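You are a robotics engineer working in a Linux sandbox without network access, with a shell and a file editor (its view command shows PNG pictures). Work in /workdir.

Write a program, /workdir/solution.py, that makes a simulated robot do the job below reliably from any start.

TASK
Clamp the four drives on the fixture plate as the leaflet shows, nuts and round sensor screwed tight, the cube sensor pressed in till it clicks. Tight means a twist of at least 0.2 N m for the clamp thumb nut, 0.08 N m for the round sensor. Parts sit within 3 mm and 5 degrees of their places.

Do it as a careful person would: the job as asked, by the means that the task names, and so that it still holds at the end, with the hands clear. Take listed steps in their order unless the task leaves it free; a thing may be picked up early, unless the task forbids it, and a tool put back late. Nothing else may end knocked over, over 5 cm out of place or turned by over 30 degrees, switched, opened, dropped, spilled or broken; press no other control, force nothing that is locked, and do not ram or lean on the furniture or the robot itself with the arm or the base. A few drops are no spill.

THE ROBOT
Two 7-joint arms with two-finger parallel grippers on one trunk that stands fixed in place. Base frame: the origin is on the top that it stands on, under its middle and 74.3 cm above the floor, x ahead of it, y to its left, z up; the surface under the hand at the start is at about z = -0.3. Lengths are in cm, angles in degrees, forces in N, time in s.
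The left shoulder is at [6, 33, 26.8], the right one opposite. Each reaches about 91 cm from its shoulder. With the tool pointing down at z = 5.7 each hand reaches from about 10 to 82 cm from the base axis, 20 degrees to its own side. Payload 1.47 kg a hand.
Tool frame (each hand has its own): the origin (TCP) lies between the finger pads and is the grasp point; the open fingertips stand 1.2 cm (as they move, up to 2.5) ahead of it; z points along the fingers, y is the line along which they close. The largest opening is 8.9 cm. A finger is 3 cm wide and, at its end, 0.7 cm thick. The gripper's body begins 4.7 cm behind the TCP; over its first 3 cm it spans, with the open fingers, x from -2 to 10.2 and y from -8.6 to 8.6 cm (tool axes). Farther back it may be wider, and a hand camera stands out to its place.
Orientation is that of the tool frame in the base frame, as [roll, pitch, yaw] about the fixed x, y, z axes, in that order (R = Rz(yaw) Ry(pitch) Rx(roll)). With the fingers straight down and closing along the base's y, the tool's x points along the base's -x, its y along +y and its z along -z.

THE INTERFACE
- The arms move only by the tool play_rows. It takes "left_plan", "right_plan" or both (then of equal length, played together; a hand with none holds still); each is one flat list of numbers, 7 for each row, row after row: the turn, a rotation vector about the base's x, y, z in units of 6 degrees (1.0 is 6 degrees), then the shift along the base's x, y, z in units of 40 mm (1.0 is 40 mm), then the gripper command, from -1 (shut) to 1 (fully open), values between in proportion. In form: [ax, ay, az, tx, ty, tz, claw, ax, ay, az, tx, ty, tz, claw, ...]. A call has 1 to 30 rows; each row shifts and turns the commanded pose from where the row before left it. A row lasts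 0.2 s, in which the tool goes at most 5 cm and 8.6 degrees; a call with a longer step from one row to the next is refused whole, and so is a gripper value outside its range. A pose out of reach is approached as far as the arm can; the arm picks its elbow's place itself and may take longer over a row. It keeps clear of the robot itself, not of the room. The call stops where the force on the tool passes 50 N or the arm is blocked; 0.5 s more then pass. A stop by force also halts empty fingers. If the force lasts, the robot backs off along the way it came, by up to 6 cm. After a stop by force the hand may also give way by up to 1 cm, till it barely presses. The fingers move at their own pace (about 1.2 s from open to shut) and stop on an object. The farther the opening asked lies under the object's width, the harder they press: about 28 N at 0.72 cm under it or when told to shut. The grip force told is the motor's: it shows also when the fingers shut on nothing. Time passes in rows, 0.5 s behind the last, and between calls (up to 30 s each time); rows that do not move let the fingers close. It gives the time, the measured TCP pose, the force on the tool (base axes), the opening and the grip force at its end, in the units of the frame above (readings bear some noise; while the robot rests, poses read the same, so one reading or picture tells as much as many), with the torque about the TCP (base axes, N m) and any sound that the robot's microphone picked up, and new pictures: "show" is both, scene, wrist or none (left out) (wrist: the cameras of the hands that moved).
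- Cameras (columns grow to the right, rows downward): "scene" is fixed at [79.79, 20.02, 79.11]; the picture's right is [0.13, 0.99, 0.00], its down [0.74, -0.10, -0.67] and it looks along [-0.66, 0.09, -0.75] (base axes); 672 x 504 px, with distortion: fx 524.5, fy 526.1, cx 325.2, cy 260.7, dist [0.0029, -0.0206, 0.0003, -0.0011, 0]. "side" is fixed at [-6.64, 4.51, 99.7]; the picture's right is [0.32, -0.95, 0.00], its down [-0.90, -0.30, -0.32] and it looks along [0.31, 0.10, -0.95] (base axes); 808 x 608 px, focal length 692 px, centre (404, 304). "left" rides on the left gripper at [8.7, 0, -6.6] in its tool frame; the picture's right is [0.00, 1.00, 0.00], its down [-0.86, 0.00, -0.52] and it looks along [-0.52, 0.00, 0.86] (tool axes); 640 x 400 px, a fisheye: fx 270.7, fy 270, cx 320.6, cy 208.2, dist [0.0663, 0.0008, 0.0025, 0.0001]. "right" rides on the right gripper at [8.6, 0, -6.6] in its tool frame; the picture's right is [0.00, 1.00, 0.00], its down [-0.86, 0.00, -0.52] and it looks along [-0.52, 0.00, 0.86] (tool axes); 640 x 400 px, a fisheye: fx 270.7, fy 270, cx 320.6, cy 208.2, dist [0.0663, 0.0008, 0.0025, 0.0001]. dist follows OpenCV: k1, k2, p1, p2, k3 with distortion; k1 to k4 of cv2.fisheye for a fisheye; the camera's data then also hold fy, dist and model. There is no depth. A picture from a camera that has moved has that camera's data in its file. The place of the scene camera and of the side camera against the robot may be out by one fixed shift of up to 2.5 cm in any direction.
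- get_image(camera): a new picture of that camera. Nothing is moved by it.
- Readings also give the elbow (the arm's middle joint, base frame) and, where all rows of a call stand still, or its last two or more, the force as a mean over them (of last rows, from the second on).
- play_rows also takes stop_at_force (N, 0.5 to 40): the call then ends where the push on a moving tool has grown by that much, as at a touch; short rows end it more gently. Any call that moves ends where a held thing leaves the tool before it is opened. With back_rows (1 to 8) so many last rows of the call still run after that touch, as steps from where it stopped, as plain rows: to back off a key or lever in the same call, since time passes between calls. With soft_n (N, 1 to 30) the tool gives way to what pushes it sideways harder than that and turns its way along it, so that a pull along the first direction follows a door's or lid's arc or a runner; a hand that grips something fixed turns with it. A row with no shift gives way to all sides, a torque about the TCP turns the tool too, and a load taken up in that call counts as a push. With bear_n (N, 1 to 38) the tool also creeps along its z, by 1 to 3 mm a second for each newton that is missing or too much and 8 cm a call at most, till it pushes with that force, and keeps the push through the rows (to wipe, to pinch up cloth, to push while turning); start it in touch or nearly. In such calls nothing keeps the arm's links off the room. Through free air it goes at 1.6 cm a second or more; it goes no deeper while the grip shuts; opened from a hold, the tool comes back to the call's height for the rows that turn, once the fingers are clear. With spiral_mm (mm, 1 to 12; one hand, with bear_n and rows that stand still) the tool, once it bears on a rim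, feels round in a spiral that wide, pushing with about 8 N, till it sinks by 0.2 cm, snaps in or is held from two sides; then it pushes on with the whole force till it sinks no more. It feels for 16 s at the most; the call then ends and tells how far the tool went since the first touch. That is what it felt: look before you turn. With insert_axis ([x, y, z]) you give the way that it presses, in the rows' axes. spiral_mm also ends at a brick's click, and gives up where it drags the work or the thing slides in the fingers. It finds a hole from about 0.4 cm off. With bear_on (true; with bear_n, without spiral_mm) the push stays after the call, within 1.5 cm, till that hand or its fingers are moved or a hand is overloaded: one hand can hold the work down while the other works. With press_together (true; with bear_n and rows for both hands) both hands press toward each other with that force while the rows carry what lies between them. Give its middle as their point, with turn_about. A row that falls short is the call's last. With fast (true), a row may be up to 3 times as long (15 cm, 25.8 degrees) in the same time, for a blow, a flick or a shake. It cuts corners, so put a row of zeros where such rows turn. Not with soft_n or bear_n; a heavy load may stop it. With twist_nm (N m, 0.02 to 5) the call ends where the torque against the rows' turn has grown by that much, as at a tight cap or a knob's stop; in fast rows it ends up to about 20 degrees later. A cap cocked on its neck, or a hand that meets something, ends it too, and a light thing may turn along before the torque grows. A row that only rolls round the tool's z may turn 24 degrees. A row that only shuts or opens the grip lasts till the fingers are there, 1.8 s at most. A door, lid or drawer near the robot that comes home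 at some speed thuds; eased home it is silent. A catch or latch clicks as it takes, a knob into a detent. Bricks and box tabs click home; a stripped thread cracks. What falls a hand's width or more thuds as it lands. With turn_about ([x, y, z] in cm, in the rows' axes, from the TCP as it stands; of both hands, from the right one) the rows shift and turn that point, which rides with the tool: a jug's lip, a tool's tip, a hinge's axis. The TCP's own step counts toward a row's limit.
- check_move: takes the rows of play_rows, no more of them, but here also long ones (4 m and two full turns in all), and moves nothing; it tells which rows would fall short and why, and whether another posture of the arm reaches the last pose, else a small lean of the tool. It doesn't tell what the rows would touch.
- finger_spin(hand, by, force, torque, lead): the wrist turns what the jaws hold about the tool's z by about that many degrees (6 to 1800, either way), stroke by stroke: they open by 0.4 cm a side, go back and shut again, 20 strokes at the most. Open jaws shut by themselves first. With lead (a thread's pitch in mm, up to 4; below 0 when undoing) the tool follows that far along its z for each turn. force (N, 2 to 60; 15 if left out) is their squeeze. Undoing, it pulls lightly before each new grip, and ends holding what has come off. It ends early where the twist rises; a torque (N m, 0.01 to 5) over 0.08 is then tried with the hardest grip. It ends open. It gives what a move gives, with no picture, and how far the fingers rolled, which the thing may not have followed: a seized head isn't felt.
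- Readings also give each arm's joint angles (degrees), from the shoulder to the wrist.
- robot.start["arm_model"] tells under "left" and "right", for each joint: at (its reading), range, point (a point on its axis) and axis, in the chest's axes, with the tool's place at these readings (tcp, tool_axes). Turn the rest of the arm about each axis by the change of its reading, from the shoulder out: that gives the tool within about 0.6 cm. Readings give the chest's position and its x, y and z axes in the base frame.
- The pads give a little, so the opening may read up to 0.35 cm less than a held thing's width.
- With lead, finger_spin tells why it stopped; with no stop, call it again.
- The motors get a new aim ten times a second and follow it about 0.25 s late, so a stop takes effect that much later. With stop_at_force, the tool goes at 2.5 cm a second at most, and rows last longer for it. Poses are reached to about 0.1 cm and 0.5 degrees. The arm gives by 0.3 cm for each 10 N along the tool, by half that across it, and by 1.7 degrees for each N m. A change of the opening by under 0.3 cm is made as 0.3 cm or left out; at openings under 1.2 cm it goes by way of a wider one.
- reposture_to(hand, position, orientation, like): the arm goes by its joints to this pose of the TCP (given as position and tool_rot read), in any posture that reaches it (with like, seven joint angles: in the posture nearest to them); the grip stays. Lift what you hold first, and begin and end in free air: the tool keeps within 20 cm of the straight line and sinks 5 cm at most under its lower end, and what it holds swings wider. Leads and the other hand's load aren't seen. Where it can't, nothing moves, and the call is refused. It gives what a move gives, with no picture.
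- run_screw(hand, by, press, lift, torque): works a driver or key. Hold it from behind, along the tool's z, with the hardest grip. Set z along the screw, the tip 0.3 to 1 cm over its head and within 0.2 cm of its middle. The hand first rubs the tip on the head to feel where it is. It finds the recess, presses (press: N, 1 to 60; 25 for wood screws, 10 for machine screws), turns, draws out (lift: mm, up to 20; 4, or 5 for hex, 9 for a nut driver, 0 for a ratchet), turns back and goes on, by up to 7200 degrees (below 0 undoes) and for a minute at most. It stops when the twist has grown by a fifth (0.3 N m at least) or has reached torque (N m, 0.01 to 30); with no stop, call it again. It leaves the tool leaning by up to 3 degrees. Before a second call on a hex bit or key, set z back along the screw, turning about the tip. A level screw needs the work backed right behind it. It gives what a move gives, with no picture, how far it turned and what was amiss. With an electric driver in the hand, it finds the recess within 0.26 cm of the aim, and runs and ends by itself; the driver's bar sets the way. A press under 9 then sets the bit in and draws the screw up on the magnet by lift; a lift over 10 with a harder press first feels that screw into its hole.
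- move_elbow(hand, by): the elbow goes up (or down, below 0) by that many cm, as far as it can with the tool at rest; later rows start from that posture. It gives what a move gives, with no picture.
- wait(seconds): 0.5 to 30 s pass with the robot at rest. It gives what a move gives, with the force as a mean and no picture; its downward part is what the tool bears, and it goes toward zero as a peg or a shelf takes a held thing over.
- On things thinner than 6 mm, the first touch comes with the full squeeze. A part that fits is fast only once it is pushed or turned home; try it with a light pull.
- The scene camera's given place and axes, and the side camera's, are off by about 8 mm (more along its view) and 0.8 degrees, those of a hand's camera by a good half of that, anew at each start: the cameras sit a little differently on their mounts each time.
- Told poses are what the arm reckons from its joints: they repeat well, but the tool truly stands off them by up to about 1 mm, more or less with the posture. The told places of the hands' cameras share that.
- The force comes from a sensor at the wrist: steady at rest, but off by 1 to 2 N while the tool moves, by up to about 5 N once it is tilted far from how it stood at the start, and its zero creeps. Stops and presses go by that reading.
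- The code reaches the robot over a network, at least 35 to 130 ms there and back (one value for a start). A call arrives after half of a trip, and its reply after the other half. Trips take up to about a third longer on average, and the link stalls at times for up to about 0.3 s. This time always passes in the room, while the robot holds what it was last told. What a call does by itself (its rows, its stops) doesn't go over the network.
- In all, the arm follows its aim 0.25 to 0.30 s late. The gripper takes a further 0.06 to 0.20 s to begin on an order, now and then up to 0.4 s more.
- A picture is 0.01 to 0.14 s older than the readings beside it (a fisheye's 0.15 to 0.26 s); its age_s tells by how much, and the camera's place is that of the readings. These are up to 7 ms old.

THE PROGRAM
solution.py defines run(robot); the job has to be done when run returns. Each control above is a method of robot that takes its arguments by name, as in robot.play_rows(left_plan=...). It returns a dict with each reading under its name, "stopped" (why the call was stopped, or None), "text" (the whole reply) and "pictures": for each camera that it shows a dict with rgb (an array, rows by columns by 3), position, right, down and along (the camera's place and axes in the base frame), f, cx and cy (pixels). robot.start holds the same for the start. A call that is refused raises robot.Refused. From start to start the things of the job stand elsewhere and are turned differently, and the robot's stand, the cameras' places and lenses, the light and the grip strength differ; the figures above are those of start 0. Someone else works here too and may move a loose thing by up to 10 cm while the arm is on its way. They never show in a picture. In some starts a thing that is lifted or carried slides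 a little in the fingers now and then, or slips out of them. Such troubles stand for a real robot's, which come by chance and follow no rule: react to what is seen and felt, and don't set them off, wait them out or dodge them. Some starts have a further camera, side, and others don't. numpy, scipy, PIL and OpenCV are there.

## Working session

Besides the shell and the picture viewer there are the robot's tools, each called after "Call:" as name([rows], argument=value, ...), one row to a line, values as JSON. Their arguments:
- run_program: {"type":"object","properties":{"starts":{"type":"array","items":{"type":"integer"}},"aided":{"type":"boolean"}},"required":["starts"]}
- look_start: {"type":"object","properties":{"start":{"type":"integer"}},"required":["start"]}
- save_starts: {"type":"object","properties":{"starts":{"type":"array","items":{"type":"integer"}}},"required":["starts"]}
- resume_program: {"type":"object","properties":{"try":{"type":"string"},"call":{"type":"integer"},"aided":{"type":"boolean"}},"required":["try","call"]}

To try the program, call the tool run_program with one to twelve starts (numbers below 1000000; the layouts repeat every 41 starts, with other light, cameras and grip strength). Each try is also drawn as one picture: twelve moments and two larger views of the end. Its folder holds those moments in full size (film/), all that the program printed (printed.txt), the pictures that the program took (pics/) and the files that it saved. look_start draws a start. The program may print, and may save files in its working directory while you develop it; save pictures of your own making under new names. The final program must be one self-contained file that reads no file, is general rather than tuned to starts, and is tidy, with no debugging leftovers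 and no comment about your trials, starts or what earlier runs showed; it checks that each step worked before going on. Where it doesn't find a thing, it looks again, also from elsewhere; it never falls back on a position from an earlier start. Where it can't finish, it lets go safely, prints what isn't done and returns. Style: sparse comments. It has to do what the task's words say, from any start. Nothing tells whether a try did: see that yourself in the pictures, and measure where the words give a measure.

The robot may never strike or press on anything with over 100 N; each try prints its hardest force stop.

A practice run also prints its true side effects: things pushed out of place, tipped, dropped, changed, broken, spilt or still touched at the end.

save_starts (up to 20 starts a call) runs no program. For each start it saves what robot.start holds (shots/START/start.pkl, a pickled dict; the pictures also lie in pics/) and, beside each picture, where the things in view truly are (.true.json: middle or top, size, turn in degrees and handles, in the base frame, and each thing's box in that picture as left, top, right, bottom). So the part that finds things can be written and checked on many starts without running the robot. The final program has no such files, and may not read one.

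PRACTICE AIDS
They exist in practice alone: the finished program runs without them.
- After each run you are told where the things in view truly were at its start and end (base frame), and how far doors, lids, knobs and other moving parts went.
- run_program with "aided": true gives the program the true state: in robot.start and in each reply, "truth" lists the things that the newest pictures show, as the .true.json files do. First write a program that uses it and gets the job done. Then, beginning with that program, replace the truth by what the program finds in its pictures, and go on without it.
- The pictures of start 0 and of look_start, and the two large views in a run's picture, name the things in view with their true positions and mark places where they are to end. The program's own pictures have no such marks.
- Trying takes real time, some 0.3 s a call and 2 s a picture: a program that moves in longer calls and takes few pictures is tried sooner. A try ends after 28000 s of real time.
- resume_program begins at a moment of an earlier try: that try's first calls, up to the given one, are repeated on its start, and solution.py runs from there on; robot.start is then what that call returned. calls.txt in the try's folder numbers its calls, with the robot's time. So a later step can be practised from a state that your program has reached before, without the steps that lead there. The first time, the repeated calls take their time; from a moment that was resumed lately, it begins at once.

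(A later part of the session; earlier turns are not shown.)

```bash
cd /workdir && cat src/d_vision.py src/f_world.py
```

```text
from c_shapes import *  #dev


# ---------------------------------------------------------------- pictures

BENCH_COLOUR = np.array([110.0, 135.0, 155.0])


def paint_masks(rgb):
    """For each paint, the pixels of a white-balanced picture that may show it."""
    r, g, b = np.moveaxis(np.log(rgb + 8), -1, 0)
    warm, cool, light = r - g, b - g, rgb.max(-1)
    grey = (np.abs(warm) < 0.13) & (np.abs(cool) < 0.17) & (cool - warm < 0.19)
    dark = (light < 88) & (np.abs(warm) < 0.25) & (np.abs(cool) < 0.2) & ((cool - warm < 0.22) | (light < 50))
    return {
        "bench": (warm < -0.07) & (cool > 0.03) & (cool < 0.27) & (cool - warm > 0.17) & (light > 55),
        "pale": grey & (light > 75),
        "cream": (warm > -0.09) & (warm < 0.15) & (cool > -0.25) & (cool - warm < 0.1) & (light > 45),
        "label": (np.abs(warm) < 0.2) & (np.abs(cool) < 0.25),
        "dark": dark,
        "black": dark & (light < 52),
        "red": (warm > 0.33) & (cool > -0.4) & (cool < 0.25),
        "brass": (warm > -0.06) & (warm < 0.42) & (cool < np.where(light > 200, -0.15, -0.33)) & (light > 35),
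        "green": (warm < -0.2) & (cool < -0.12) & (light > 35),
        "blue": (cool > 0.3) & (warm < 0.02) & (light > 45),
        "purple": (warm > 0.1) & (cool > 0.18) & (cool > 0.8 * warm) & (light > 38),
    }


class View:
    """A picture from a hand's fisheye camera, with what of the robot stood in it."""

    def __init__(self, picture, hand):
        self.hand, self.rgb = hand, picture["rgb"]
        axes = Rotation.from_matrix(np.c_[picture["right"], picture["down"], picture["along"]]).as_matrix()
        self.told = pose(picture["position"], axes)
        self.focal = np.array([picture["f"], picture["fy"]])
        self.middle = np.array([picture["cx"], picture["cy"]]) - 0.5
        self.bend = np.r_[1, picture["dist"]][::-1]
        self.tool, self.fingers = hand.pose, finger_solids(hand.opening)
        self.load = hand.load and (hand.load, hand.pose @ hand.held)
        self.spheres = []
        for side in (hand, hand.other):
            C, r, link = side.arm.spheres(side.joints)
            self.spheres += list(np.c_[C[0], r][(link < 5) | (side is not hand)]) + list(beads(C[0, 0], C[0, 0] - 24 * Z, 5.5, 5))

    @property
    def camera(self):
        return self.told @ self.hand.mount

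    @property
    def eye(self):
        return self.camera[:3, 3]

    def image(self):
        burnt = np.clip((self.rgb.min(-1, keepdims=True) - 215.0) / 30, 0, 1)
        gains = self.hand.gains + burnt * (self.hand.gains.mean() - self.hand.gains)
        return cv2.GaussianBlur(np.float32(self.rgb * gains), (0, 0), 0.6)

    def masks(self):
        return paint_masks(self.image)

    def project(self, P):
        L = apply(inv(self.camera), P)
        aside = np.hypot(L[..., 0], L[..., 1]) + 1e-12
        angle = np.arctan2(aside, L[..., 2])
        return L[..., :2] * (angle * np.polyval(self.bend, angle ** 2) / aside)[..., None] * self.focal + self.middle

    def rays(self, pixels):
        """Sight lines in the camera's axes."""
        v = (pixels - self.middle) / self.focal
        angle = radius = norm(v) + 1e-12
        for _ in range(15):
            angle = radius / np.polyval(self.bend, angle ** 2)
        return np.c_[v * (np.sin(angle) / radius)[:, None], np.cos(angle)]

    def frames(self, pixels):
        return (pixels > 2).all(-1) & (pixels < np.array(self.rgb.shape[1::-1]) - 3).all(-1) & (norm(pixels - self.middle) < 305)

    def lookup(self, mask, pixels):
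        column, row = np.moveaxis(np.clip(pixels + 0.5, 0, np.array(mask.shape[1::-1]) - 1).astype(int), -1, 0)
        return mask[row, column]

    def sees(self, P, others=(), margin=0.0):
        """Which points lie in the picture, hidden neither by the robot nor by the given (part, pose) pairs."""
        seen, eye, back = self.frames(self.project(P)), self.eye, inv(self.tool)
        for solid in self.fingers:
            seen[seen] = ~solid.hides(apply(back, P[seen]), apply(back, eye), margin)
        sight, spheres = P[seen] - eye, np.array(self.spheres)
        ahead = unit(sight) @ (spheres[:, :3] - eye).T
        seen[seen] = ~((ahead > 0) & (ahead < norm(sight)[:, None])
                       & (norm(spheres[:, :3] - eye) ** 2 - ahead ** 2 < spheres[:, 3] ** 2)).any(1)
        for part, T in others:
            seen[seen] = ~part.shape.hides(apply(inv(T), P[seen]), apply(inv(T), eye))
        return seen

    def open_area(self):
        """The pixels that show the room rather than the robot."""
        rows, columns = self.rgb.shape[:2]
        pixels = np.stack(np.meshgrid(np.arange(1.5, columns, 4), np.arange(1.5, rows, 4)), -1)
        area = self.frames(pixels)
        area[area] = self.sees(apply(self.camera, 80 * self.rays(pixels[area])), [self.load] if self.load else [], 0.5)
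        return np.kron(area, np.ones((4, 4), bool))

    def shows(self, paints, pixels):
        """1 where a pixel shows its paint, 0 where it does not, NaN for paints that mirror or vanish."""
        shown = np.full(len(pixels), np.nan)
        for paint in set(paints) & set(self.masks):
            shown[paints == paint] = self.lookup(self.masks[paint], pixels[paints == paint])
        return shown


# ---------------------------------------------------------------- fitting a shape to pictures

class Outline:
    """The edges of a shape that a view shows, and the picture's edges found across each of them."""

    def __init__(self, view, shape, T, others, reach):
        eye = apply(inv(T), view.eye)
        sight = unit(eye - shape.points)
        f1, f2 = (sight * shape.n1).sum(1), (sight * shape.n2).sum(1)
        rim = f1 * f2 < 0
        seen = rim | ((np.minimum(f1, f2) > 0.1) & ~shape.smooth)
        lifted = shape.points + 0.02 * unit(shape.n1 + shape.n2)
        seen[seen] = view.sees(apply(T, lifted[seen]), others)
        seen[seen] = ~shape.hides(lifted[seen], eye)
        self.count = seen.sum()
        if not self.count:
            return
        P, centre, rim = apply(T, shape.points[seen]), apply(T, shape.centre), rim[seen]
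        self.pixels = pixels = view.project(P)
        slopes = np.stack([view.project(P + 0.01 * axis) - pixels for axis in (X, Y, Z)], -1) / 0.01
        along = np.einsum("nij,nj->ni", slopes, shape.steps[seen] @ T[:3, :3].T)
        across = unit(along)[:, ::-1] * [1, -1]
        rate = np.einsum("ni,nij->nj", across, slopes)
        outward = np.sign((rate * ((shape.n1 + shape.n2)[seen] @ T[:3, :3].T)).sum(1, keepdims=True))
        self.across = across = across * outward
        self.rates = np.c_[rate, np.cross(P - centre, rate)] * outward
        self.weights = np.minimum(norm(along), 4) / 4 * np.where(rim, 1, 0.5) * np.where(shape.paints[seen] == "steel", 0.5, 1)

        span = int(np.clip(reach * norm(rate).max() + 4, 5, 45))
        spots = pixels[:, None] + np.arange(-span, span + 0.1, 0.5)[:, None] * across[:, None]
        colours = np.mean([cv2.remap(view.image, np.float32(spots + side * unit(along)[:, None]), None, cv2.INTER_CUBIC,
                                     borderMode=cv2.BORDER_REPLICATE) for side in (-1, 0, 1)], 0)
        step = norm(colours[:, 4:] - colours[:, :-4])
        before, here, after = step[:, :-2], step[:, 1:-1], step[:, 2:]
        contrast = np.where((here > before) & (here >= after), here / (norm(colours[:, 3:-3]) + 60), 0)
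        best = np.argsort(-contrast, 1)[:, :3 + span // 3]
        before, here, after, contrast = (np.take_along_axis(a, best, 1) for a in (before, here, after, contrast))
        self.offsets = (best + 3 + np.clip((after - before) / (4 * here - 2 * before - 2 * after + 1e-6), -1, 1)) / 2 - span
        inside = pixels[:, None] + (self.offsets - 1.6)[..., None] * across[:, None]
        wrong = view.shows(np.repeat(shape.paints[seen], best.shape[1]), inside.reshape(-1, 2)).reshape(best.shape) == 0
        self.trust = contrast ** 2 / (contrast ** 2 + 0.07 ** 2) * np.where(wrong, 0.35, 1) * (0.7 + np.minimum(contrast, 0.3))

    def agreement(self, x, blur):
        return self.trust * np.exp(-0.5 * ((self.offsets - (self.rates @ x)[:, None]) / blur) ** 2)

    def votes(self, moves, blur):
        """How well the edges agree after each of many small moves."""
        grid = np.arange(-46, 47)
        table = (self.trust[..., None] * np.exp(-0.5 * ((self.offsets[..., None] - grid) / blur) ** 2)).max(1)
        index = np.clip(np.float32(self.rates) @ np.float32(moves.T) + 46.5, 0, 92).astype(np.intp)
        return self.weights @ np.take_along_axis(table, index, 1)


class Fit:
    """A shape's pose refined on pictures. `spread` has the expected errors as columns of shift and turn."""

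    def __init__(self, views, shape, T, spread, others=()):
        self.pose, self.edges, self.paint, self.evidence, self.total = T, 0.0, 0.0, 0.0, 0.0
        sizes = norm(spread[:3].T) + norm(spread[3:].T) * shape.half.max()
        used = np.zeros(len(sizes))
        for stage, (reach, blurs) in enumerate(((2.5 * sizes.max(), (2.5, 2, 1.5)), (0.1, (2, 1.4, 1, 1)), (0, (1, 0.7, 0.7)))):
            self.outlines = outlines = [o for o in (Outline(v, shape, self.pose, others, reach) for v in views) if o.count]
            if not outlines:
                return
            u = np.zeros(len(sizes))
            if stage == 0:
                tries = np.random.default_rng(0).normal(0, 1, (1200, len(u))) * np.linspace(0, 1.6, 1200)[:, None]
                tries *= sizes > 0.25 * sizes.max()
                votes = sum(o.votes(tries @ spread.T, 1.8) for o in outlines)
                u = tries[np.argmax(votes * (1 - 0.012 * (tries ** 2).sum(1)))]
            for blur in np.repeat(blurs, 2):
                H, g = np.eye(len(u)), -used
                for o in outlines:
                    share = o.agreement(spread @ u, blur)
                    share = share / (share.sum(1, keepdims=True) + 0.15) * o.weights[:, None] / blur ** 2
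                    J = o.rates @ spread
                    H, g = H + J.T @ (J * share.sum(1, keepdims=True)), g + J.T @ (share * o.offsets).sum(1)
                u = np.linalg.solve(H, g)
            used = used + u
            self.pose = about(apply(self.pose, shape.centre), twist(spread @ u)) @ self.pose
        self.evidence = sum(o.weights.sum() for o in outlines)
        self.edges = sum(o.weights @ o.agreement(spread @ u, 1.0).max(1) for o in outlines) / self.evidence
        shown = painted(views, shape, self.pose, others)
        self.paint = shown.sum() / (len(shown) + 1)
        self.total = (self.edges - 0.3) * self.evidence + 0.3 * (shown - 0.3).sum()

    @property
    def score(self):
        return self.edges * self.paint


def painted(views, shape, T, others):
    """For each visible point of the surface, whether it has the right colour."""
    shown = []
    for view in views:
        eye = apply(inv(T), view.eye)
        lifted = shape.skin + 0.02 * shape.skin_normals
        seen = (unit(eye - shape.skin) * shape.skin_normals).sum(1) > 0.3
        seen[seen] = view.sees(apply(T, lifted[seen]), others)
        seen[seen] = ~shape.hides(lifted[seen], eye)
        shown += list(view.shows(shape.skin_paints[seen], view.project(apply(T, shape.skin[seen]))))
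    return np.array(shown)[np.isfinite(shown)]


def leeway(aside, up, tilt, yaw, axes=np.eye(3)):
    """A spread for Fit, from cm and degrees."""
    return np.kron(np.eye(2), axes) * np.r_[np.broadcast_to(aside, 2), up, np.radians(np.r_[np.broadcast_to(tilt, 2), yaw])]


# ---------------------------------------------------------------- calibrating the hand cameras

def balance_white(views):
    """Gains that give the bench its usual colour."""
    pixels = np.concatenate([cv2.blur(v.rgb, (5, 5))[v.open_area][::23] for v in views]).astype(float)
    r, g, b = np.log(pixels + 8).T
    bench = (b - r > 0.1) & (b - r < 0.8) & (np.abs(b - g - 0.4 * (b - r)) < 0.1) & (pixels[:, 1] > 75)
    tint = b - r
    counts, bins = np.histogram(tint[bench], np.arange(0.1, 0.8, 0.01))
    counts = ndimage.gaussian_filter1d(counts.astype(float), 2.0)
    peaks = np.flatnonzero((counts == ndimage.maximum_filter1d(counts, 9)) & (counts > 0.2 * counts.max()))
    return BENCH_COLOUR / np.median(pixels[bench & (np.abs(tint - bins[peaks[-1]]) < 0.05)], 0)


def match_views(views):
    """Spots seen in two views: both views' numbers and both sight lines."""
    sift, spots = cv2.SIFT_create(1500, contrastThreshold=0.012, enable_precise_upscale=True), []
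    for view in views:
        mask = cv2.erode(np.uint8(view.open_area), np.ones((17, 17)))
        keys, looks = sift.detectAndCompute(cv2.cvtColor(view.rgb, cv2.COLOR_RGB2GRAY), mask)
        small = np.array([k.size < 8 for k in keys])
        spots.append((view.rays(np.array([k.pt for k in keys]))[small], np.sqrt(looks / looks.sum(1, keepdims=True))[small]))
    matches = []
    for i, j in itertools.combinations(range(len(views)), 2):
        (a, looks_a), (b, looks_b) = spots[i], spots[j]
        planes = unit(np.cross(a @ views[i].told[:3, :3].T, views[j].eye - views[i].eye))
        alike = np.where(np.abs(planes @ views[j].told[:3, :3] @ b.T) < 0.07, looks_a @ looks_b.T, 0)
        best, (second, first) = alike.argmax(1), np.partition(alike, -2, 1)[:, -2:].T
        good = (alike.argmax(0)[best] == np.arange(len(a))) & (first > 0.9) & (1 - first < 0.55 * (1 - second))
        matches += [(i, j, *a[k], *b[best[k]]) for k in np.flatnonzero(good)]
    matches = np.array(matches)
    return matches[:, :2].T.astype(int), np.stack([matches[:, 2:5], matches[:, 5:]])


def adjust_mounts(views, numbers, rays, anchors):
    """Sets each camera's place on its hand so that matched sight lines meet.

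    `anchors` has for each hand a point, in the told and in the true camera's axes.
    """
    hands = list(dict.fromkeys(v.hand for v in views))
    owner, told = np.array([hands.index(v.hand) for v in views]), np.array([v.told for v in views])
    prior = np.array([0.3, 0.3, 0.7, 0.007, 0.007, 0.007] * len(hands) + ([0.04] * 3 + [0.0006] * 3) * len(views))
    x, rows = np.zeros(len(prior)), np.arange(numbers.shape[1])

    def lines(nudge):
        moves = x.reshape(-1, 6)
        C = (told @ [twist(m + nudge) for m in moves[owner] + moves[len(hands):]])[numbers]
        return list(zip(C[..., :3, 3], np.einsum("snij,snj->sni", C[..., :3, :3], rays)))

    def miss(first, second):
        na, nb = np.cross(second[0] - first[0], first[1]), np.cross(second[0] - first[0], second[1])
        return (na * second[1]).sum(1) / np.hypot(norm(na), norm(nb)) * views[0].focal[0]

    for blur in (8, 4, 2, 1, 0.6, 0.4, 0.4, 0.4):
        first, second = lines(0)
        errors, J = miss(first, second), np.zeros((len(rows), len(x)))
        for k, nudge in enumerate(np.eye(6) * 1e-5):
            moved = lines(nudge)
            for view, changed in zip(numbers, (miss(moved[0], second), miss(first, moved[1]))):
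                for slot in (owner[view], len(hands) + view):
                    J[rows, 6 * slot + k] += (changed - errors) / 1e-5
        weights = 1 / (1 + (errors / blur) ** 2) ** 2 / blur ** 2
        H, g = J.T @ (J * weights[:, None]) + np.diag(prior ** -2), J.T @ (weights * errors) + x / prior ** 2
        for hand, (given, seen) in anchors.items():
            own = slice(6 * hands.index(hand), 6 * hands.index(hand) + 6)
            A = np.c_[np.eye(3), np.cross(np.eye(3), seen).T] / 0.015
            H[own, own] += A.T @ A
            g[own] += A.T @ (apply(twist(x[own]), seen) - given) / 0.015
        x -= np.linalg.solve(H, g)
    for hand, move in zip(hands, x.reshape(-1, 6)):
        hand.mount = twist(move)


def calibrate(views):
    """Finds both cameras' colour gains and true places."""
    numbers, rays = match_views(views)
    adjust_mounts(views, numbers, rays, {})
    anchors = {}
    for hand in {v.hand for v in views}:
        own = [v for v in views if v.hand is hand]
        hand.gains = balance_white(own)
        still = copy.copy(own[-1])
        still.rgb, still.fingers = np.mean([v.rgb for v in own], 0), []
        found = Fit([still], pads_shape(hand.opening), still.tool, leeway(0.15, 0.35, 0.1, 0.1, still.tool[:3, :3]))
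        if found.edges > 0.6:
            anchors[hand] = (inv(still.told) @ still.tool)[:3, 3], (inv(still.camera) @ found.pose)[:3, 3]
    adjust_mounts(views, numbers, rays, anchors)
from d_vision import *  #dev


# ---------------------------------------------------------------- what stands where

class Part:
    def __init__(self, kind, name):
        self.kind, self.name, self.shape = kind, name, SHAPES[kind]
        self.pose = self.last_seen = None

    def lay(self, T):
        """Notes the pose; a round part that lies has its y up, and a sleeve that stands has its z up."""
        up = T[2, :3]
        if self.shape.is_round and abs(up[2]) < 0.7:
            T = T @ turn(Z, -np.degrees(np.arctan2(up[0], up[1])))
        elif self.kind == "sleeve" and up[2] < 0:
            T = T @ about(self.shape.centre, DOWN)
        self.pose = T
        self.last_seen = self.centre

    @property
    def centre(self):
        return apply(self.pose, self.shape.centre)

    def distance(self, P):
        local = apply(inv(self.pose), P)
        return np.min([body_distance(local - centre, half, is_round) for centre, half, is_round in self.shape.bodies], 0)


def body_distance(P, half, is_round):
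    excess = np.abs(P) - half
    if is_round:
        excess = np.stack([np.hypot(P[..., 0], P[..., 1]) - half[0], excess[..., 2]], -1)
    return norm(np.maximum(excess, 0)) + np.minimum(excess.max(-1), 0)


# The bench is mapped on a grid; rows run along x and columns along y.
CELL = 0.4
GRID_LOW = np.array([-6.0, -36.0])
GRID = np.stack(np.meshgrid(np.arange(-6, 66, CELL), np.arange(-36, 96, CELL), indexing="ij"), -1)
HOLDER_FLOORS = {"sleeve": BOARD_TOP, **dict.fromkeys(DRIVES, RACK_FLOOR)}
CLUTTER_HEIGHT, LEAFLET_HEIGHT, LEAFLET_LEAN, LEAFLET_NEAREST = 4.0, 26.5, np.radians(30), 40.0
# The robot's mast and the feet of its arms: pose, half size, round.
ROBOT_BODIES = [(shift(0, 0, 4), (5.6, 5.6, 4.5), True), (shift(-1.8, 0, 9.8), (9.4, 2.8, 1.5), False),
                (shift(0, 0, 11) @ turn(Y, -15.3) @ shift(z=40), (2.4, 2.4, 40), True),
                (shift(-15, 0, 85), (12, 16, 14), False)]
for _y in (-33, 33):
    ROBOT_BODIES += [(shift(6, _y, 11), (5.2, 5.2, 11), True), (shift(5, _y, 0), (8.5, 6.5, 1.2), False)]


class World:
    """The known parts, the leaflets, and a map of whatever else stands on the bench."""

    def __init__(self):
        self.parts = []
        self.level = -0.5
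        self.leaflets = (LEAFLET_NEAREST - GRID[..., 0]) * np.cos(LEAFLET_LEAN)
        self.bench = self.clutter = self.bare = None

    def placed(self, without=()):
        return [p for p in self.parts if p.pose is not None and p not in without]

    def around(self, part):
        return [(p, p.pose) for p in self.placed([part])]

    @staticmethod
    def robot_distance(P):
        return np.min([body_distance(apply(inv(T), P), half, r) for T, half, r in ROBOT_BODIES], 0)

    def leaflet_distance(self, P):
        height = P[..., 2] - self.level
        feet = P - height[..., None] * np.tan(LEAFLET_LEAN) * X
        return np.maximum(on_map(self.leaflets, feet), height - LEAFLET_HEIGHT)

    def part_distance(self, P, without=(), within=6.0):
        d = np.full(P.shape[:-1], within)
        for part in self.placed(without):
            close = norm(P - part.centre) < norm(part.shape.half) + within
            if close.any():
                d[close] = np.minimum(d[close], part.distance(P[close]))
        return d

    def distance(self, P, without=(), within=6.0):
        """From points to the nearest thing on the bench; exact only up to `within`."""
        height, d = P[..., 2] - self.level, self.leaflet_distance(P)
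        if self.clutter is None:
            return np.minimum(d, height - STUD_TOP - 1)
        low = height < STUD_TOP + 2 + within
        clutter = np.maximum(on_map(self.clutter, P[low]), height[low] - CLUTTER_HEIGHT)
        d[low] = np.min([d[low], clutter, self.part_distance(P[low], without, within)], 0)
        return d

    def supports(self, part, T):
        """Whether a part in this pose rests on the bench or on another part."""
        P = apply(T, part.shape.skin)
        low = P[P[:, 2] < P[:, 2].mean()]
        height = low[:, 2].min() - self.level
        return (part.kind == "plate" or -0.4 < height < 0.4 + HOLDER_FLOORS.get(part.kind, 0)
                or height > 0 and self.part_distance(low, [part]).min() < 0.3)


def on_map(values, P):
    return ndimage.map_coordinates(values, np.moveaxis((P[..., :2] - GRID_LOW) / CELL, -1, 0), order=1, mode="nearest")
```

```bash
cd /workdir && cat src/g_motion.py src/h_finding.py src/k_grasps.py
```

```text
from f_world import *  #dev


# ---------------------------------------------------------------- moving the arms

PARKED = np.array([-75.0, -35, 0, 110, 0, 105, 0])


class Trouble(Exception):
    """A step did not go as planned."""


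class NoWay(Trouble):
    """An arm cannot get to a pose."""


class Hand:
    """One arm with its gripper and camera."""

    def __init__(self, robot, name, readings, world):
        self.robot, self.name, self.readings, self.world = robot, name, readings, world
        self.arm = Arm(robot.start["arm_model"][name], np.array(robot.start["chest position"]))
        self.other = None
        self.aim, self.asked = self.pose, FULL_OPENING
        self.mount, self.gains = np.eye(4), np.ones(3)
        self.load = self.held = self.load_width = None
        self.heard = ""

    def read(self, key):
        return np.array(self.readings[f"{self.name}_{key}"], float)

    @property
    def pose(self):
        return pose(self.read("position"), Rotation.from_euler("xyz", self.read("tool_rot"), degrees=True).as_matrix())

    @property
    def joints(self):
        return self.read("joint angles")

    @property
    def opening(self):
        return float(self.read("gripper_width"))

    def call(self, control, **arguments):
        reply = getattr(self.robot, control)(**arguments)
        self.readings.update(reply)
        self.heard += "".join(line for line in reply["text"].splitlines() if line.startswith("heard"))
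        return reply

    def check_load(self):
        if self.load and self.opening < self.load_width - 0.3:
            part, self.load = self.load, None
            part.last_seen = apply(self.pose @ self.held, part.shape.centre)
            raise Trouble(f"the {part.name} slipped out of the fingers")

    def play(self, T, count, **options):
        """Moves the commanded pose to T in so many rows; tells whether the move ran to its end."""
        start, way = self.aim, (T - self.aim)[:3, 3]
        degrees = Rotation.from_matrix(T[:3, :3] @ start[:3, :3].T).as_rotvec(degrees=True)
        row = np.r_[degrees / 6 / count, way / 4 / count, np.clip(2 * self.asked / FULL_OPENING - 1, -1, 1)].tolist()
        for first in range(0, count, 30):
            if self.call("play_rows", **{f"{self.name}_plan": row * min(30, count - first)}, **options)["stopped"]:
                share = np.clip((self.pose - start)[:3, 3] @ way / (way @ way + 1e-9), -0.2, 1)
                reached = pose(start[:3, 3] + share * way, blend(start, T, share)[:3, :3])
                self.aim = reached if gap(reached, self.pose)[0] < 0.3 else self.pose
                break
        else:
            self.aim = T
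        self.check_load()
        return self.aim is T

    def line(self, T, speed=15.0, **options):
        distance, angle = gap(self.aim, T)
        return self.play(T, int(max(angle / 8, distance / (0.2 * speed))) + 1, **options)

    def feel(self, T, force=5.0, speed=2.5):
        """Goes straight toward a pose and stops at a touch; tells whether it got there."""
        return self.line(T, speed, stop_at_force=force)

    def grip(self, opening):
        self.asked = min(opening, FULL_OPENING)
        self.play(self.aim, 1)

    def rest(self):
        self.call("wait", seconds=0.5)
        self.check_load()
        return self.read("wrist_force")

    def look(self):
        self.rest()
        return View(self.call("get_image", camera=self.name)["pictures"][self.name], self)

    def clearance(self, Q, in_transit=False):
        """The least room round the arm in each posture; in transit the hand and its load count in full."""
        C, r, link = self.arm.spheres(Q)
        if in_transit:
            extra = beads((0, -self.opening / 2, 0), (0, self.opening / 2, 0), 2.5, 2)
            if self.load is not None:
                shape = self.load.shape
                P = apply(self.held, shell(shape.centre - shape.half, shape.centre + shape.half, 3.0))
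                extra = np.r_[extra, np.c_[P, np.full(len(P), 0.5)]]
            R, p = self.arm.frames(Q)
            C = np.concatenate([C, extra[:, :3] @ R[7].transpose(0, 2, 1) + p[7][:, None]], 1)
            r, link = np.r_[r, extra[:, 3]], np.r_[link, np.full(len(extra), 8)]

        def between(mine, centres, radii):
            return (norm(C[:, mine, None] - centres[:, None]) - r[mine, None] - radii).min((1, 2))

        out = (link >= 2) & ((link < 7) | in_transit)
        P = C[:, out]
        room = np.minimum(np.minimum(self.world.distance(P), P[..., 2] - self.world.level), self.world.robot_distance(P))
        far, far_radii, _ = self.other.arm.spheres(self.other.joints if in_transit else PARKED)
        return np.min([(room - r[out]).min(1), between(link >= 2, far, far_radii) - 1.5,
                       between(link >= 4, C[:, link <= 1], r[link <= 1]) + 0.5,
                       between(link >= 7, C[:, (link == 2) | (link == 3)], r[(link == 2) | (link == 3)])], 0)

    def strain(self, Q):
        """How poor each posture is; infinite where it cannot be used."""
        room, slack = self.clearance(Q), self.arm.slack(Q)
        cost = (2 * np.maximum(0, 4.5 - room) ** 2 + (np.maximum(0, 1 - slack / 25) ** 2).sum(1) * 8
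                + (Q[:, 2] / 70) ** 2 + (Q[:, 4] / 90) ** 2 + 10 * np.maximum(0, 1 - np.abs(Q[:, 5]) / 25) ** 2
                + np.maximum(0, (55 - Q[:, 3]) / 8) ** 2)
        return np.where((room > 1.2) & (slack.min(1) > 3), cost, np.inf)

    def postures(self, poses, start=None):
        """Postures at the first pose from which straight moves lead through the others, and their strain."""
        first = self.arm.solve(poses[0]) if start is None else np.array([start])
        if start is None and len(first):
            strain = self.strain(first)
            first = first[np.argsort(strain)[:min(30, np.isfinite(strain).sum())]]
        if not len(first):
            return first, np.zeros(0)
        Q, passed, reached = first, [first], np.ones(len(first), bool)
        for A, B in zip(poses, poses[1:]):
            distance, angle = gap(A, B)
            count = int(max(distance / 5, angle / 15)) + 1
            for i in range(count):
                Q, ok = self.arm.follow(Q, blend(A, B, (i + 1) / count))
                reached &= ok
                passed.append(Q)
        strain = np.where(reached, self.strain(np.concatenate(passed)).reshape(len(passed), -1).max(0), np.inf)
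        return first[np.isfinite(strain)], strain[np.isfinite(strain)]

    def route(self, goal):
        """Postures through which the joints can go straight to a goal, or None."""
        start = self.joints
        need = min(1.5, self.clearance(np.array([start, goal]), True).min() - 0.3)

        def free(a, b):
            return self.clearance(np.linspace(a, b, int(np.abs(a - b).max() / 3) + 3), True).min() > need

        if free(start, goal):
            return [goal]
        rng = np.random.default_rng(0)
        vias = start + rng.uniform(0, 1, (400, 1)) * (goal - start) + rng.normal(0, 1, (400, 7)) * rng.uniform(5, 50, (400, 1))
        vias = vias[(self.arm.slack(vias).min(1) > 8) & (self.clearance(vias, True) > 4)]
        vias = vias[np.argsort(norm(vias - start) + norm(vias - goal))][:80]
        outs, ins = [], []
        for via in vias:
            leaves, arrives = free(start, via), free(via, goal)
            if leaves and arrives:
                return [via, goal]
            outs += [via] * int(leaves)
            ins += [via] * int(arrives)
        return next(([a, b, goal] for a, b in itertools.product(outs[:10], ins[:10]) if free(a, b)), None)

    def reposture(self, q):
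        """Goes to a posture, in legs short enough for the tool to keep near a straight line."""
        path = self.arm.frames(np.linspace(self.joints, q, 15))[1][7]
        if norm(path - np.linspace(path[0], path[-1], 15)).max() > 16 or path[:, 2].min() < path[[0, -1], 2].min() - 3.5:
            return self.reposture((self.joints + q) / 2) and self.reposture(q)
        T = self.arm.forward(q)
        angles = Rotation.from_matrix(T[:3, :3]).as_euler("xyz", degrees=True)
        try:
            self.call("reposture_to", hand=self.name, position=T[:3, 3].tolist(), orientation=angles.tolist(), like=q.tolist())
        except self.robot.Refused:
            return False
        arrived = gap(T, self.pose)[0] < 0.4
        self.aim = T if arrived else self.pose
        self.check_load()
        return arrived and np.abs(self.joints - q).max() < 15

    def travel(self, poses):
        """Goes through free air to the first pose, in a posture that suits the straight moves through the others."""
        self.other.park()
        Q, strain = self.postures(poses)
        for _ in range(5):
            if not len(Q):
                break
            best = Q[np.argmin(strain + np.abs(Q - self.joints).max(1) / 60)]
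            route = self.route(best)
            if route and all(self.reposture(q) for q in route):
                return
            unlike = np.abs(Q - best).max(1) > 15
            Q, strain = Q[unlike], strain[unlike]
        raise NoWay(f"the {self.name} arm finds no way to {poses[0][:3, 3].round()}")

    def park(self):
        """Swings the arm out to its own side, clear of the work."""
        goal = np.r_[PARKED[:6], np.clip(self.joints[6], -100, 100)]
        if np.abs(self.joints - goal).max() > 15:
            route = self.route(goal)
            if not (route and all(self.reposture(q) for q in route)):
                raise NoWay(f"the {self.name} arm cannot leave the work")
from g_motion import *  #dev


# ---------------------------------------------------------------- finding things

LAYER = 0.6
FLOORS = (0.0, BOARD_TOP, PLATE_TOP, 2.4)
# Each kind's telling paint, the least score of a true fit, and the sides that can face up, the usual one first.
LOOKS = {
    "plate": ("pale", 0.35, [Z]),
    "board": ("dark", 0.45, [Z]),
    "rack": ("dark", 0.35, [Z]),
    "full board": ("dark", 0.4, [Z]),
    "full rack": ("blue", 0.25, [Z]),
    "comb": ("cream", 0.35, [Z, Y, -Y, -Z, X, -X]),
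    "bar": ("pale", 0.42, [Z, -Z, Y, X]),
    "sleeve": ("black", 0.3, [Z, X]),
    "nut": ("brass", 0.35, [Z, -Z, X]),
    "round": ("red", 0.2, [unit((0, 1, -0.05)), Z]),
    "cube": ("purple", 0.3, [X, Z]),
    **{colour: ("brass" if colour == "yellow" else colour, 0.25, [Z, X, -X, Y, -Y]) for colour in DRIVES},
}
# Turns after which a part looks nearly the same.
DOUBLES = {
    "round": [turn(Y, 180)],
    "cube": [turn(X, 90), turn(X, 180), turn(X, 270), turn(Y, 90), turn(Y, 270)],
    **dict.fromkeys(("plate", "full board", "full rack", "comb") + DRIVES, [turn(Z, 180)]),
}


def resting(shape, up):
    """The shape's pose with this side up, over the origin and touching z = 0."""
    T = pose(R=Rotation.align_vectors([Z], [up])[0].as_matrix()) @ pose(-shape.centre)
    return shift(z=-apply(T, shape.corners)[:, 2].min()) @ T


def on_grid(level):
    return np.dstack([GRID, np.full(GRID.shape[:2], level)])


class Census:
    """For points over the bench, the share of some views in which they show each paint."""

    def __init__(self, views, world):
        self.views, self.world, self.level = views, world, world.level
        self.sights, self.shares = {}, {}

    def sight(self, layer):
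        if layer not in self.sights:
            P, self.sights[layer] = on_grid(self.level + layer * LAYER), []
            for view in self.views:
                pixels = view.project(P)
                weight = view.lookup(view.open_area, pixels) * view.frames(pixels) * np.minimum(40 / norm(P - view.eye), 1.3) ** 3
                self.sights[layer].append((np.float32(pixels), np.float32(weight)))
        return self.sights[layer]

    def share(self, paint, layer):
        if (paint, layer) not in self.shares:
            sights = self.sight(layer)
            shown = sum(view.lookup(view.masks[paint], pixels) * weight for view, (pixels, weight) in zip(self.views, sights))
            self.shares[paint, layer] = shown / (sum(weight for _, weight in sights) + 0.3)
        return self.shares[paint, layer]

    def guesses(self, part, up, base, area, count):
        """The poses, with this side up at this height, at which the colours suit a part best."""
        shape, paint, rng = part.shape, LOOKS[part.kind][0], np.random.default_rng(0)
        T = shift(z=base) @ resting(shape, up)
        P, N = apply(T, shape.skin), shape.skin_normals @ T[:3, :3].T
        top = P[shape.skin_paints == paint, 2].max()
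        upper = (N[:, 2] > 0.5) | (P[:, 2] > max(base + 3, P[:, 2].max() - 1.5))
        inside = rng.permutation(np.flatnonzero(upper & np.isin(shape.skin_paints, list(self.views[0].masks))))[:70]
        ring = (P + 0.8 * N)[(np.abs(N[:, 2]) < 0.5) & (P[:, 2] <= top)]
        ring = ring[body_distance(apply(inv(T), ring) - shape.centre, shape.half, shape.is_round) > 0.5]
        ring = rng.permutation(ring) * [1, 1, 0] + top * Z
        side = np.round(np.arctan2(*(ring / np.abs(ring).max(0)).T[:2]) / (np.pi / 2)) % 4

        likely = ndimage.maximum_filter(self.share(paint, round(top / LAYER)), 4 * int(shape.half.max()) + 3)
        cells = np.argwhere(area & (likely > min(0.35, 0.6 * likely[area].max(initial=0))))
        yaws = np.arange(0, 360, 7.5 if np.ptp(P[:, :2]) > 5 else 22.5)

        def shown(point, its_paint):
            padded = np.pad(self.share(its_paint, round(point[2] / LAYER)), 40)
            steps, stride = np.round((spin(2, np.radians(yaws)) @ point)[:, :2] / CELL).astype(int), [padded.shape[1], 1]
            return padded.ravel()[((cells + 40) @ stride)[:, None] + steps @ stride]

        beside = [sum(shown(p, paint) for p in group) / max(len(group), 1) for group in (ring[side == k][:12] for k in range(4))]
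        scores = sum(shown(P[i], shape.skin_paints[i]) for i in inside) / len(inside) - 0.4 * (np.mean(beside, 0) + np.max(beside, 0))
        found = []
        while len(found) < count and scores.max(initial=0) > 0.08:
            i, k = np.unravel_index(scores.argmax(), scores.shape)
            found.append((scores[i, k], flat(*GRID[tuple(cells[i])], self.level, yaws[k]) @ T))
            alike = (np.abs(wrap(yaws - yaws[k], 180)) < 35) | (shape.is_round and abs(up[2]) > 0.5)
            scores[np.ix_(norm(cells - cells[i]) * CELL < max(1.5, 0.5 * shape.half.max()), alike)] = 0
        return found

    def find(self, part, ups, bases, near=None):
        """Looks for a part on the given sides and heights; sets its pose and tells whether it was found."""
        world, shape, others = self.world, part.shape, self.world.around(part)
        P = on_grid(self.level + 1)
        area = ndimage.binary_dilation(world.bench, iterations=3) & (world.robot_distance(P) > 0)
        if near is not None:
            area &= norm(GRID - near[:2]) < 18
        guesses = []
        for up, base in itertools.product(ups, bases):
            free, P = area.copy(), on_grid(self.level + base)[area]
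            if not (up[2] > 0.5 and base == HOLDER_FLOORS.get(part.kind)):
                middle = apply(resting(shape, up), shape.centre)
                free[area] = ((world.part_distance(P + middle, [part]) > shape.half.min() - 0.7)
                              & (world.part_distance(P, [part]) < (0.7 if base else np.inf)))
            for twin, _ in others:
                if twin.kind == part.kind:
                    free &= norm(GRID - twin.centre[:2]) > 1.5
            guesses += self.guesses(part, up, base, free, 5)
        guesses.sort(key=lambda guess: -guess[0])
        size = shape.half.max()
        spread = leeway(0.3, 0.3, 8 / size, min(10, 20 / size))
        poses = [T for score, T in guesses[:3 + 3 * len(ups)] if score > 0.5 * guesses[0][0]]
        if part.kind != "cube":
            poses = [double for T in poses for double in doubles(part, T)]
        fits = [Fit(best_views(self.views, shape, T, others, 4), shape, T, spread, others) for T in poses]
        fits = [f for f in fits if f.evidence > 15 and world.supports(part, f.pose)]
        self.note = [round(float(g[0]), 2) for g in guesses[:3]], [round(float(f.score), 2) for f in fits], None  #dev
        if not fits:
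            return False
        best = max(fits, key=lambda f: f.score)
        best = settle_double(best_views(self.views, shape, best.pose, others, 7), part, best.pose, others)
        self.note = *self.note[:2], best  #dev
        if best.score < LOOKS[part.kind][1]:
            return False
        part.lay(best.pose)
        return True


def best_views(views, shape, T, others, count):
    P = apply(T, shape.skin[::len(shape.skin) // 40])
    worth = [view.sees(P, others).mean() / norm(view.eye - P.mean(0)) ** 2 for view in views]
    return [views[i] for i in np.argsort(worth)[::-1][:count]]


def pin_tint(views, shape, T, others):
    """How brassy the pictures are where a sensor in this pose has its pin."""
    pin, tints = np.array([[0, 0, 2 * shape.half[2] - 0.25]]), []
    for view in views:
        if view.sees(apply(T, pin), others)[0] and not shape.solids[0].hides(pin, apply(inv(T), view.eye))[0]:
            r, g, b = np.log(view.lookup(view.image, view.project(apply(T, pin[0]))) + 8)
            tints.append((r + g) / 2 - b + 0.2)
    return np.sum(tints) / (len(tints) + 0.5)


def doubles(part, T):
    pivot = part.shape.solids[0].centre if part.kind == "cube" else part.shape.centre
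    return [T] + [T @ about(pivot, double) for double in DOUBLES.get(part.kind, [])]


def settle_double(views, part, T, others):
    """The fit at the right one of the poses in which a part looks nearly the same."""
    shape = part.shape
    spread = leeway(0.12, 0.12, 4 / shape.half.max(), 4 / shape.half.max())

    def merit(A):
        if part.kind == "cube":
            return pin_tint(views, shape, A, others)
        if part.kind == "plate":
            return Fit(views, BOSS_SHAPE, A, leeway(0.05, 0.05, 0.1, 0.1), others).edges
        return Fit(views, shape, A, spread, others).total

    settle_double.note = sorted(round(merit(A), 2) for A in doubles(part, T))[::-1][:2]  #dev
    return Fit(views, shape, max(doubles(part, T), key=merit), spread, others)


def bench_seen(census):
    """The cells that show the bench or a known part on it."""
    world = census.world
    shown = ndimage.binary_opening(census.share("bench", 0) > 0.22, iterations=2)
    patches, _ = ndimage.label(shown | (world.part_distance(on_grid(world.level + 0.3)) < 0.8))
    sure = ndimage.binary_erosion(census.share("bench", 0) > 0.7, iterations=4)
    return np.isin(patches, patches[sure])


def outline_bench(census):
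    seen = bench_seen(census)
    outline = cv2.convexHull(np.int32(np.argwhere(seen)[:, ::-1]))
    census.world.bench = cv2.fillConvexPoly(np.zeros(seen.shape, np.uint8), outline, 1) > 0


def map_bench(census):
    """Notes where the leaflets and unknown things stand, and where the bench is bare."""
    world, seen = census.world, bench_seen(census)
    far = GRID[..., 0] > LEAFLET_NEAREST
    behind = far & (np.cumsum(seen[::-1], 0)[::-1] == 0) & (GRID[..., 1] < GRID[seen & far, 1].max())
    behind = ndimage.binary_opening(behind, np.ones((1, 15)))
    world.leaflets = ndimage.distance_transform_edt(~behind, (CELL * np.cos(LEAFLET_LEAN), CELL)) - CELL / 2
    strange = world.bench & ~seen & (world.leaflets > 1) & (world.robot_distance(on_grid(world.level)) > 1)
    strange = ndimage.binary_opening(strange, np.ones((9, 9)))
    world.clutter = ndimage.distance_transform_edt(~strange) * CELL - CELL / 2
    world.bare = ndimage.distance_transform_edt(np.pad(world.bench & ~strange & ~behind, 1))[1:-1, 1:-1] * CELL
from h_finding import *  #dev


# ---------------------------------------------------------------- choosing grasps

CARRY_HEIGHT = 14.0
SIGHT_LINE = np.linspace((8, 0, -6), (2.5, 0, -0.3), 9)
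# How far the hand needs to roll to either side while it screws a part on.
SWEEPS = {"round": 45, "nut": 30}


class Grasp:
    """A pose of the tool in a part's frame, given by where the fingertips end."""

    def __init__(self, tip, approach, closing, width, spare, cost):
        self.tool = pose(tip - approach * tip_reach(width), np.c_[np.cross(closing, approach), closing, approach])
        self.width, self.opening, self.cost = width, min(width + spare, FULL_OPENING), cost


# For upright parts: ways round, width, lowest height of the pads, spare opening, shifts along the pads, leans.
ANY_WAY = tuple(range(0, 360, 30))
HOLDS = {
    "comb": ((0, 180), 2.0, 1.1, (1.2, 0.7), (0, -2.6, 2.6), (0, -15, 15, -30, 30)),
    "bar": ((0, 180), 3.0, 0.25, (1.2, 0.7), (0, -2.5, 2.5), (0, -12, 12, -25, 25)),
    "sleeve": (ANY_WAY, 1.8, 4.6, (1.2,), (0,), (0, -20, 20)),
    "nut": (ANY_WAY, 2.66, 0.5, (1.2, 0.7), (0,), (0,)),
    "round": (ANY_WAY, 1.6, 1.0, (1.2,), (0,), (0,)),
    "cube": ((0, 90, 180, 270), 1.6, 0.75, (1.2,), (0,), (0,)),
    **dict.fromkeys(DRIVES, ((90, 270), 0.7, 4.7, (0.65,), (0, -2, 2), (0, -15, 15, -30, 30))),
}


def upright_grasps(part):
    ways, width, floor, spares, offsets, leans = HOLDS[part.kind]
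    for way, spare, offset, lean in itertools.product(ways, spares, offsets, np.radians(leans)):
        along, closing = turn(Z, way)[:3, :2].T
        yield Grasp(along * (offset + 0.7 * np.sin(lean)) + Z * (floor + 1.5 * abs(np.sin(lean))),
                    along * np.sin(lean) - Z * np.cos(lean), closing, width, spare,
                    1.2 * abs(offset) + 8 * abs(lean) + 3 * (spares[0] - spare))


def extent(shape, direction):
    reach = shape.corners @ direction
    return reach.min(), reach.max()


def turning_grasps(part, up, new_up):
    """Slanted grasps with which a part can be set down on another side."""
    (floor, top), (new_floor, new_top) = extent(part.shape, up), extent(part.shape, new_up)
    width = np.ptp(extent(part.shape, np.cross(up, new_up)))
    for side, slant, cost in ((1, 34, 0), (1, 27, 1.5), (-1, 56, 0.5), (-1, 63, 2)):
        s, c = np.sin(np.radians(slant)), np.cos(np.radians(slant))
        tip = (up * max(floor + 0.25 + 1.5 * s, (floor + top) / 2 - c, top - 3.5)
               + new_up * max(new_floor + 0.2 + 1.5 * c, (new_floor + new_top) / 2 - 1.5 * s - c))
        yield Grasp(tip, -c * up - s * new_up, side * np.cross(new_up, up), width, 1.2, cost)


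def shifting_grasps(part, up):
    """Grasps that need only be good enough to carry a part, as it lies, to a better spot."""
    shape = part.shape
    first = X if abs(up[2]) > 0.5 else Z
    floor, top = extent(shape, up)
    for way in ANY_WAY if shape.is_round and abs(up[2]) > 0.5 else (0, 90, 180, 270):
        along = apply(turn(up, way), first)
        closing = np.cross(up, along)
        sides, ends = extent(shape, closing), extent(shape, along)
        if np.ptp(sides) > 7.5:
            continue
        for depth, offset, lean in itertools.product((2.2, 0.9), (0, -1, 1), np.radians((0, -20, 20, -40, 40))):
            out = offset * np.clip(0.3 * np.ptp(ends), 1.0, 4.0)
            tip = (along * (np.mean(ends) + out + 0.7 * np.sin(lean)) + closing * np.mean(sides)
                   + up * (max(floor + 0.2, top - depth) + 1.5 * abs(np.sin(lean))))
            yield Grasp(tip, along * np.sin(lean) - up * np.cos(lean), closing, np.ptp(sides), 0.9,
                        2 * abs(offset) + 8 * abs(lean) + 2 * (depth < 1) + 3 * abs(closing[2]))


def raised(T, world, part=None, held=None):
    """The pose straight above at which the fingers, and what they hold, pass over everything."""
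    lowest = T[2, 3] - 2.5 if part is None else apply(T @ held, part.shape.corners)[:, 2].min()
    return shift(z=max(world.level + CARRY_HEIGHT - lowest, 0)) @ T


def crowding(world, T, grasp, without):
    """How tight the hand sits between other things; infinite where it does not fit."""
    cost = 0.0
    for P, least, ample, lowest in zip(hand_points((grasp.width, grasp.opening)), (0.12, 0.45), (0.6, 1.5), (0.0, 0.7)):
        P = apply(T, P)
        room = min(world.distance(P, without, 2.0).min(), world.robot_distance(P[::3]).min() - 1)
        if room < least or P[:, 2].min() < world.level + lowest:
            return np.inf
        cost += 5 * max(0, 1 - room / ample) ** 2
    return cost + 2 * (world.part_distance(apply(T, SIGHT_LINE), without).min() < 0.6)


def swings(T, sweep):
    return [T @ turn(Z, a) for a in np.linspace(-sweep, sweep, 7)] if sweep else [T]


def choose(hands, part, grasps, goals, sweep=0, leads_on=None):
    """The best hand, grasp and goal for bringing a part to one of the goals (pose, cost), or None.

    Without `leads_on`, which has to approve of the goal, the first that works is taken.
    """
    world, options, known = hands[0].world, [], {}
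    goals = [(goal, extra + gap(part.pose, goal)[1] / 150) for goal, extra in goals]
    for grasp in grasps:
        cost = grasp.cost + crowding(world, part.pose @ grasp.tool, grasp, [part])
        if np.isfinite(cost):
            options += [(cost + extra + i, hand, grasp, goal) for goal, extra in goals for i, hand in enumerate(hands)]

    def once(measure, hand, grasp, T, *more):
        key = (measure, hand, grasp and grasp.opening, *T.round(2).ravel())
        if key not in known:
            known[key] = measure(hand, grasp, T, *more)
        return known[key]

    def strain(hand, grasp, T, roll):
        return hand.postures([raised(T, world, part, inv(grasp.tool)), T] + swings(T, 1.3 * roll)[::6])[1].min(initial=np.inf)

    def room(hand, grasp, T, roll):
        return max(crowding(world, swing, grasp, [part]) for swing in swings(T, roll))

    def prospect(hand, grasp, T):
        return leads_on(T)

    best, least = None, np.inf
    for cost, hand, grasp, goal in sorted(options, key=lambda option: option[0]):
        for measure, user, where, roll in ((strain, hand, part.pose, 0), (room, None, goal, sweep), (strain, hand, goal, sweep)):
            if cost < least - 1:
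                cost += once(measure, user, grasp, where @ grasp.tool, roll)
        if cost < least - 1 and not leads_on:
            return hand, grasp, goal
        if cost < least - 1 and once(prospect, None, None, goal):
            best, least = (hand, grasp, goal), cost
    return best


SIDES = (Z, X, -X, Y, -Y, -Z)


def side_up(T):
    return max(SIDES, key=lambda side: side @ T[2, :3])


def next_sides(shape, up):
    """The sides to turn up next, on the shortest way to upright."""
    def can_turn(a, b):
        return abs(a @ b) < 0.5 and np.ptp(extent(shape, np.cross(a, b))) < 7.5

    return [Z] if can_turn(up, Z) else [side for side in SIDES if can_turn(up, side) and can_turn(side, Z)]


def bench_goals(world, part, up):
    """Poses on free spots of the bench with the given side up, and their costs."""
    P = on_grid(world.level + 0.3)[::3, ::3].reshape(-1, 3)
    room = np.min([on_map(world.bare, P) - 1, world.part_distance(P, [part], 8.0), world.robot_distance(P) - 5, P[:, 0] - 10], 0)
    cost = 0.7 * (8 - room) + norm(P - part.last_seen) / 15
    spots, goals = [], []
    for i in np.argsort(np.where(room > 2.5, cost, np.inf))[:np.sum(room > 2.5)]:
        if len(spots) < 8 and all(norm(P[i] - P[j]) > 5 for j in spots):
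            spots.append(i)
    for i, yaw in itertools.product(spots, ANY_WAY):
        T = flat(*P[i, :2], world.level, yaw) @ resting(part.shape, up)
        body = apply(T, part.shape.skin[::5])
        if min(world.distance(body, [part]).min(), on_map(world.bare, body).min()) > 1.2:
            goals.append((T, cost[i]))
    return goals


def plan(hands, part, seats, look_ahead=True):
    """The next move toward a seat: into it, onto another side, or else to a spot with more room."""
    world, up = hands[0].world, side_up(part.pose)

    def leads_on(goal):
        if any(goal is seat for seat in seats):
            return True
        here, part.pose = part.pose, goal
        found = plan(hands, part, seats, False)
        part.pose = here
        return found

    def moves():
        if up is Z:
            yield upright_grasps(part), [(seat, 0) for seat in seats], SWEEPS.get(part.kind, 0)
        else:
            for side in next_sides(part.shape, up):
                yield turning_grasps(part, up, side), bench_goals(world, part, side), 0
        if look_ahead:
            yield shifting_grasps(part, up), bench_goals(world, part, up), 0

    return next(filter(None, (choose(hands, part, *move, look_ahead and leads_on) for move in moves())), None)
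```

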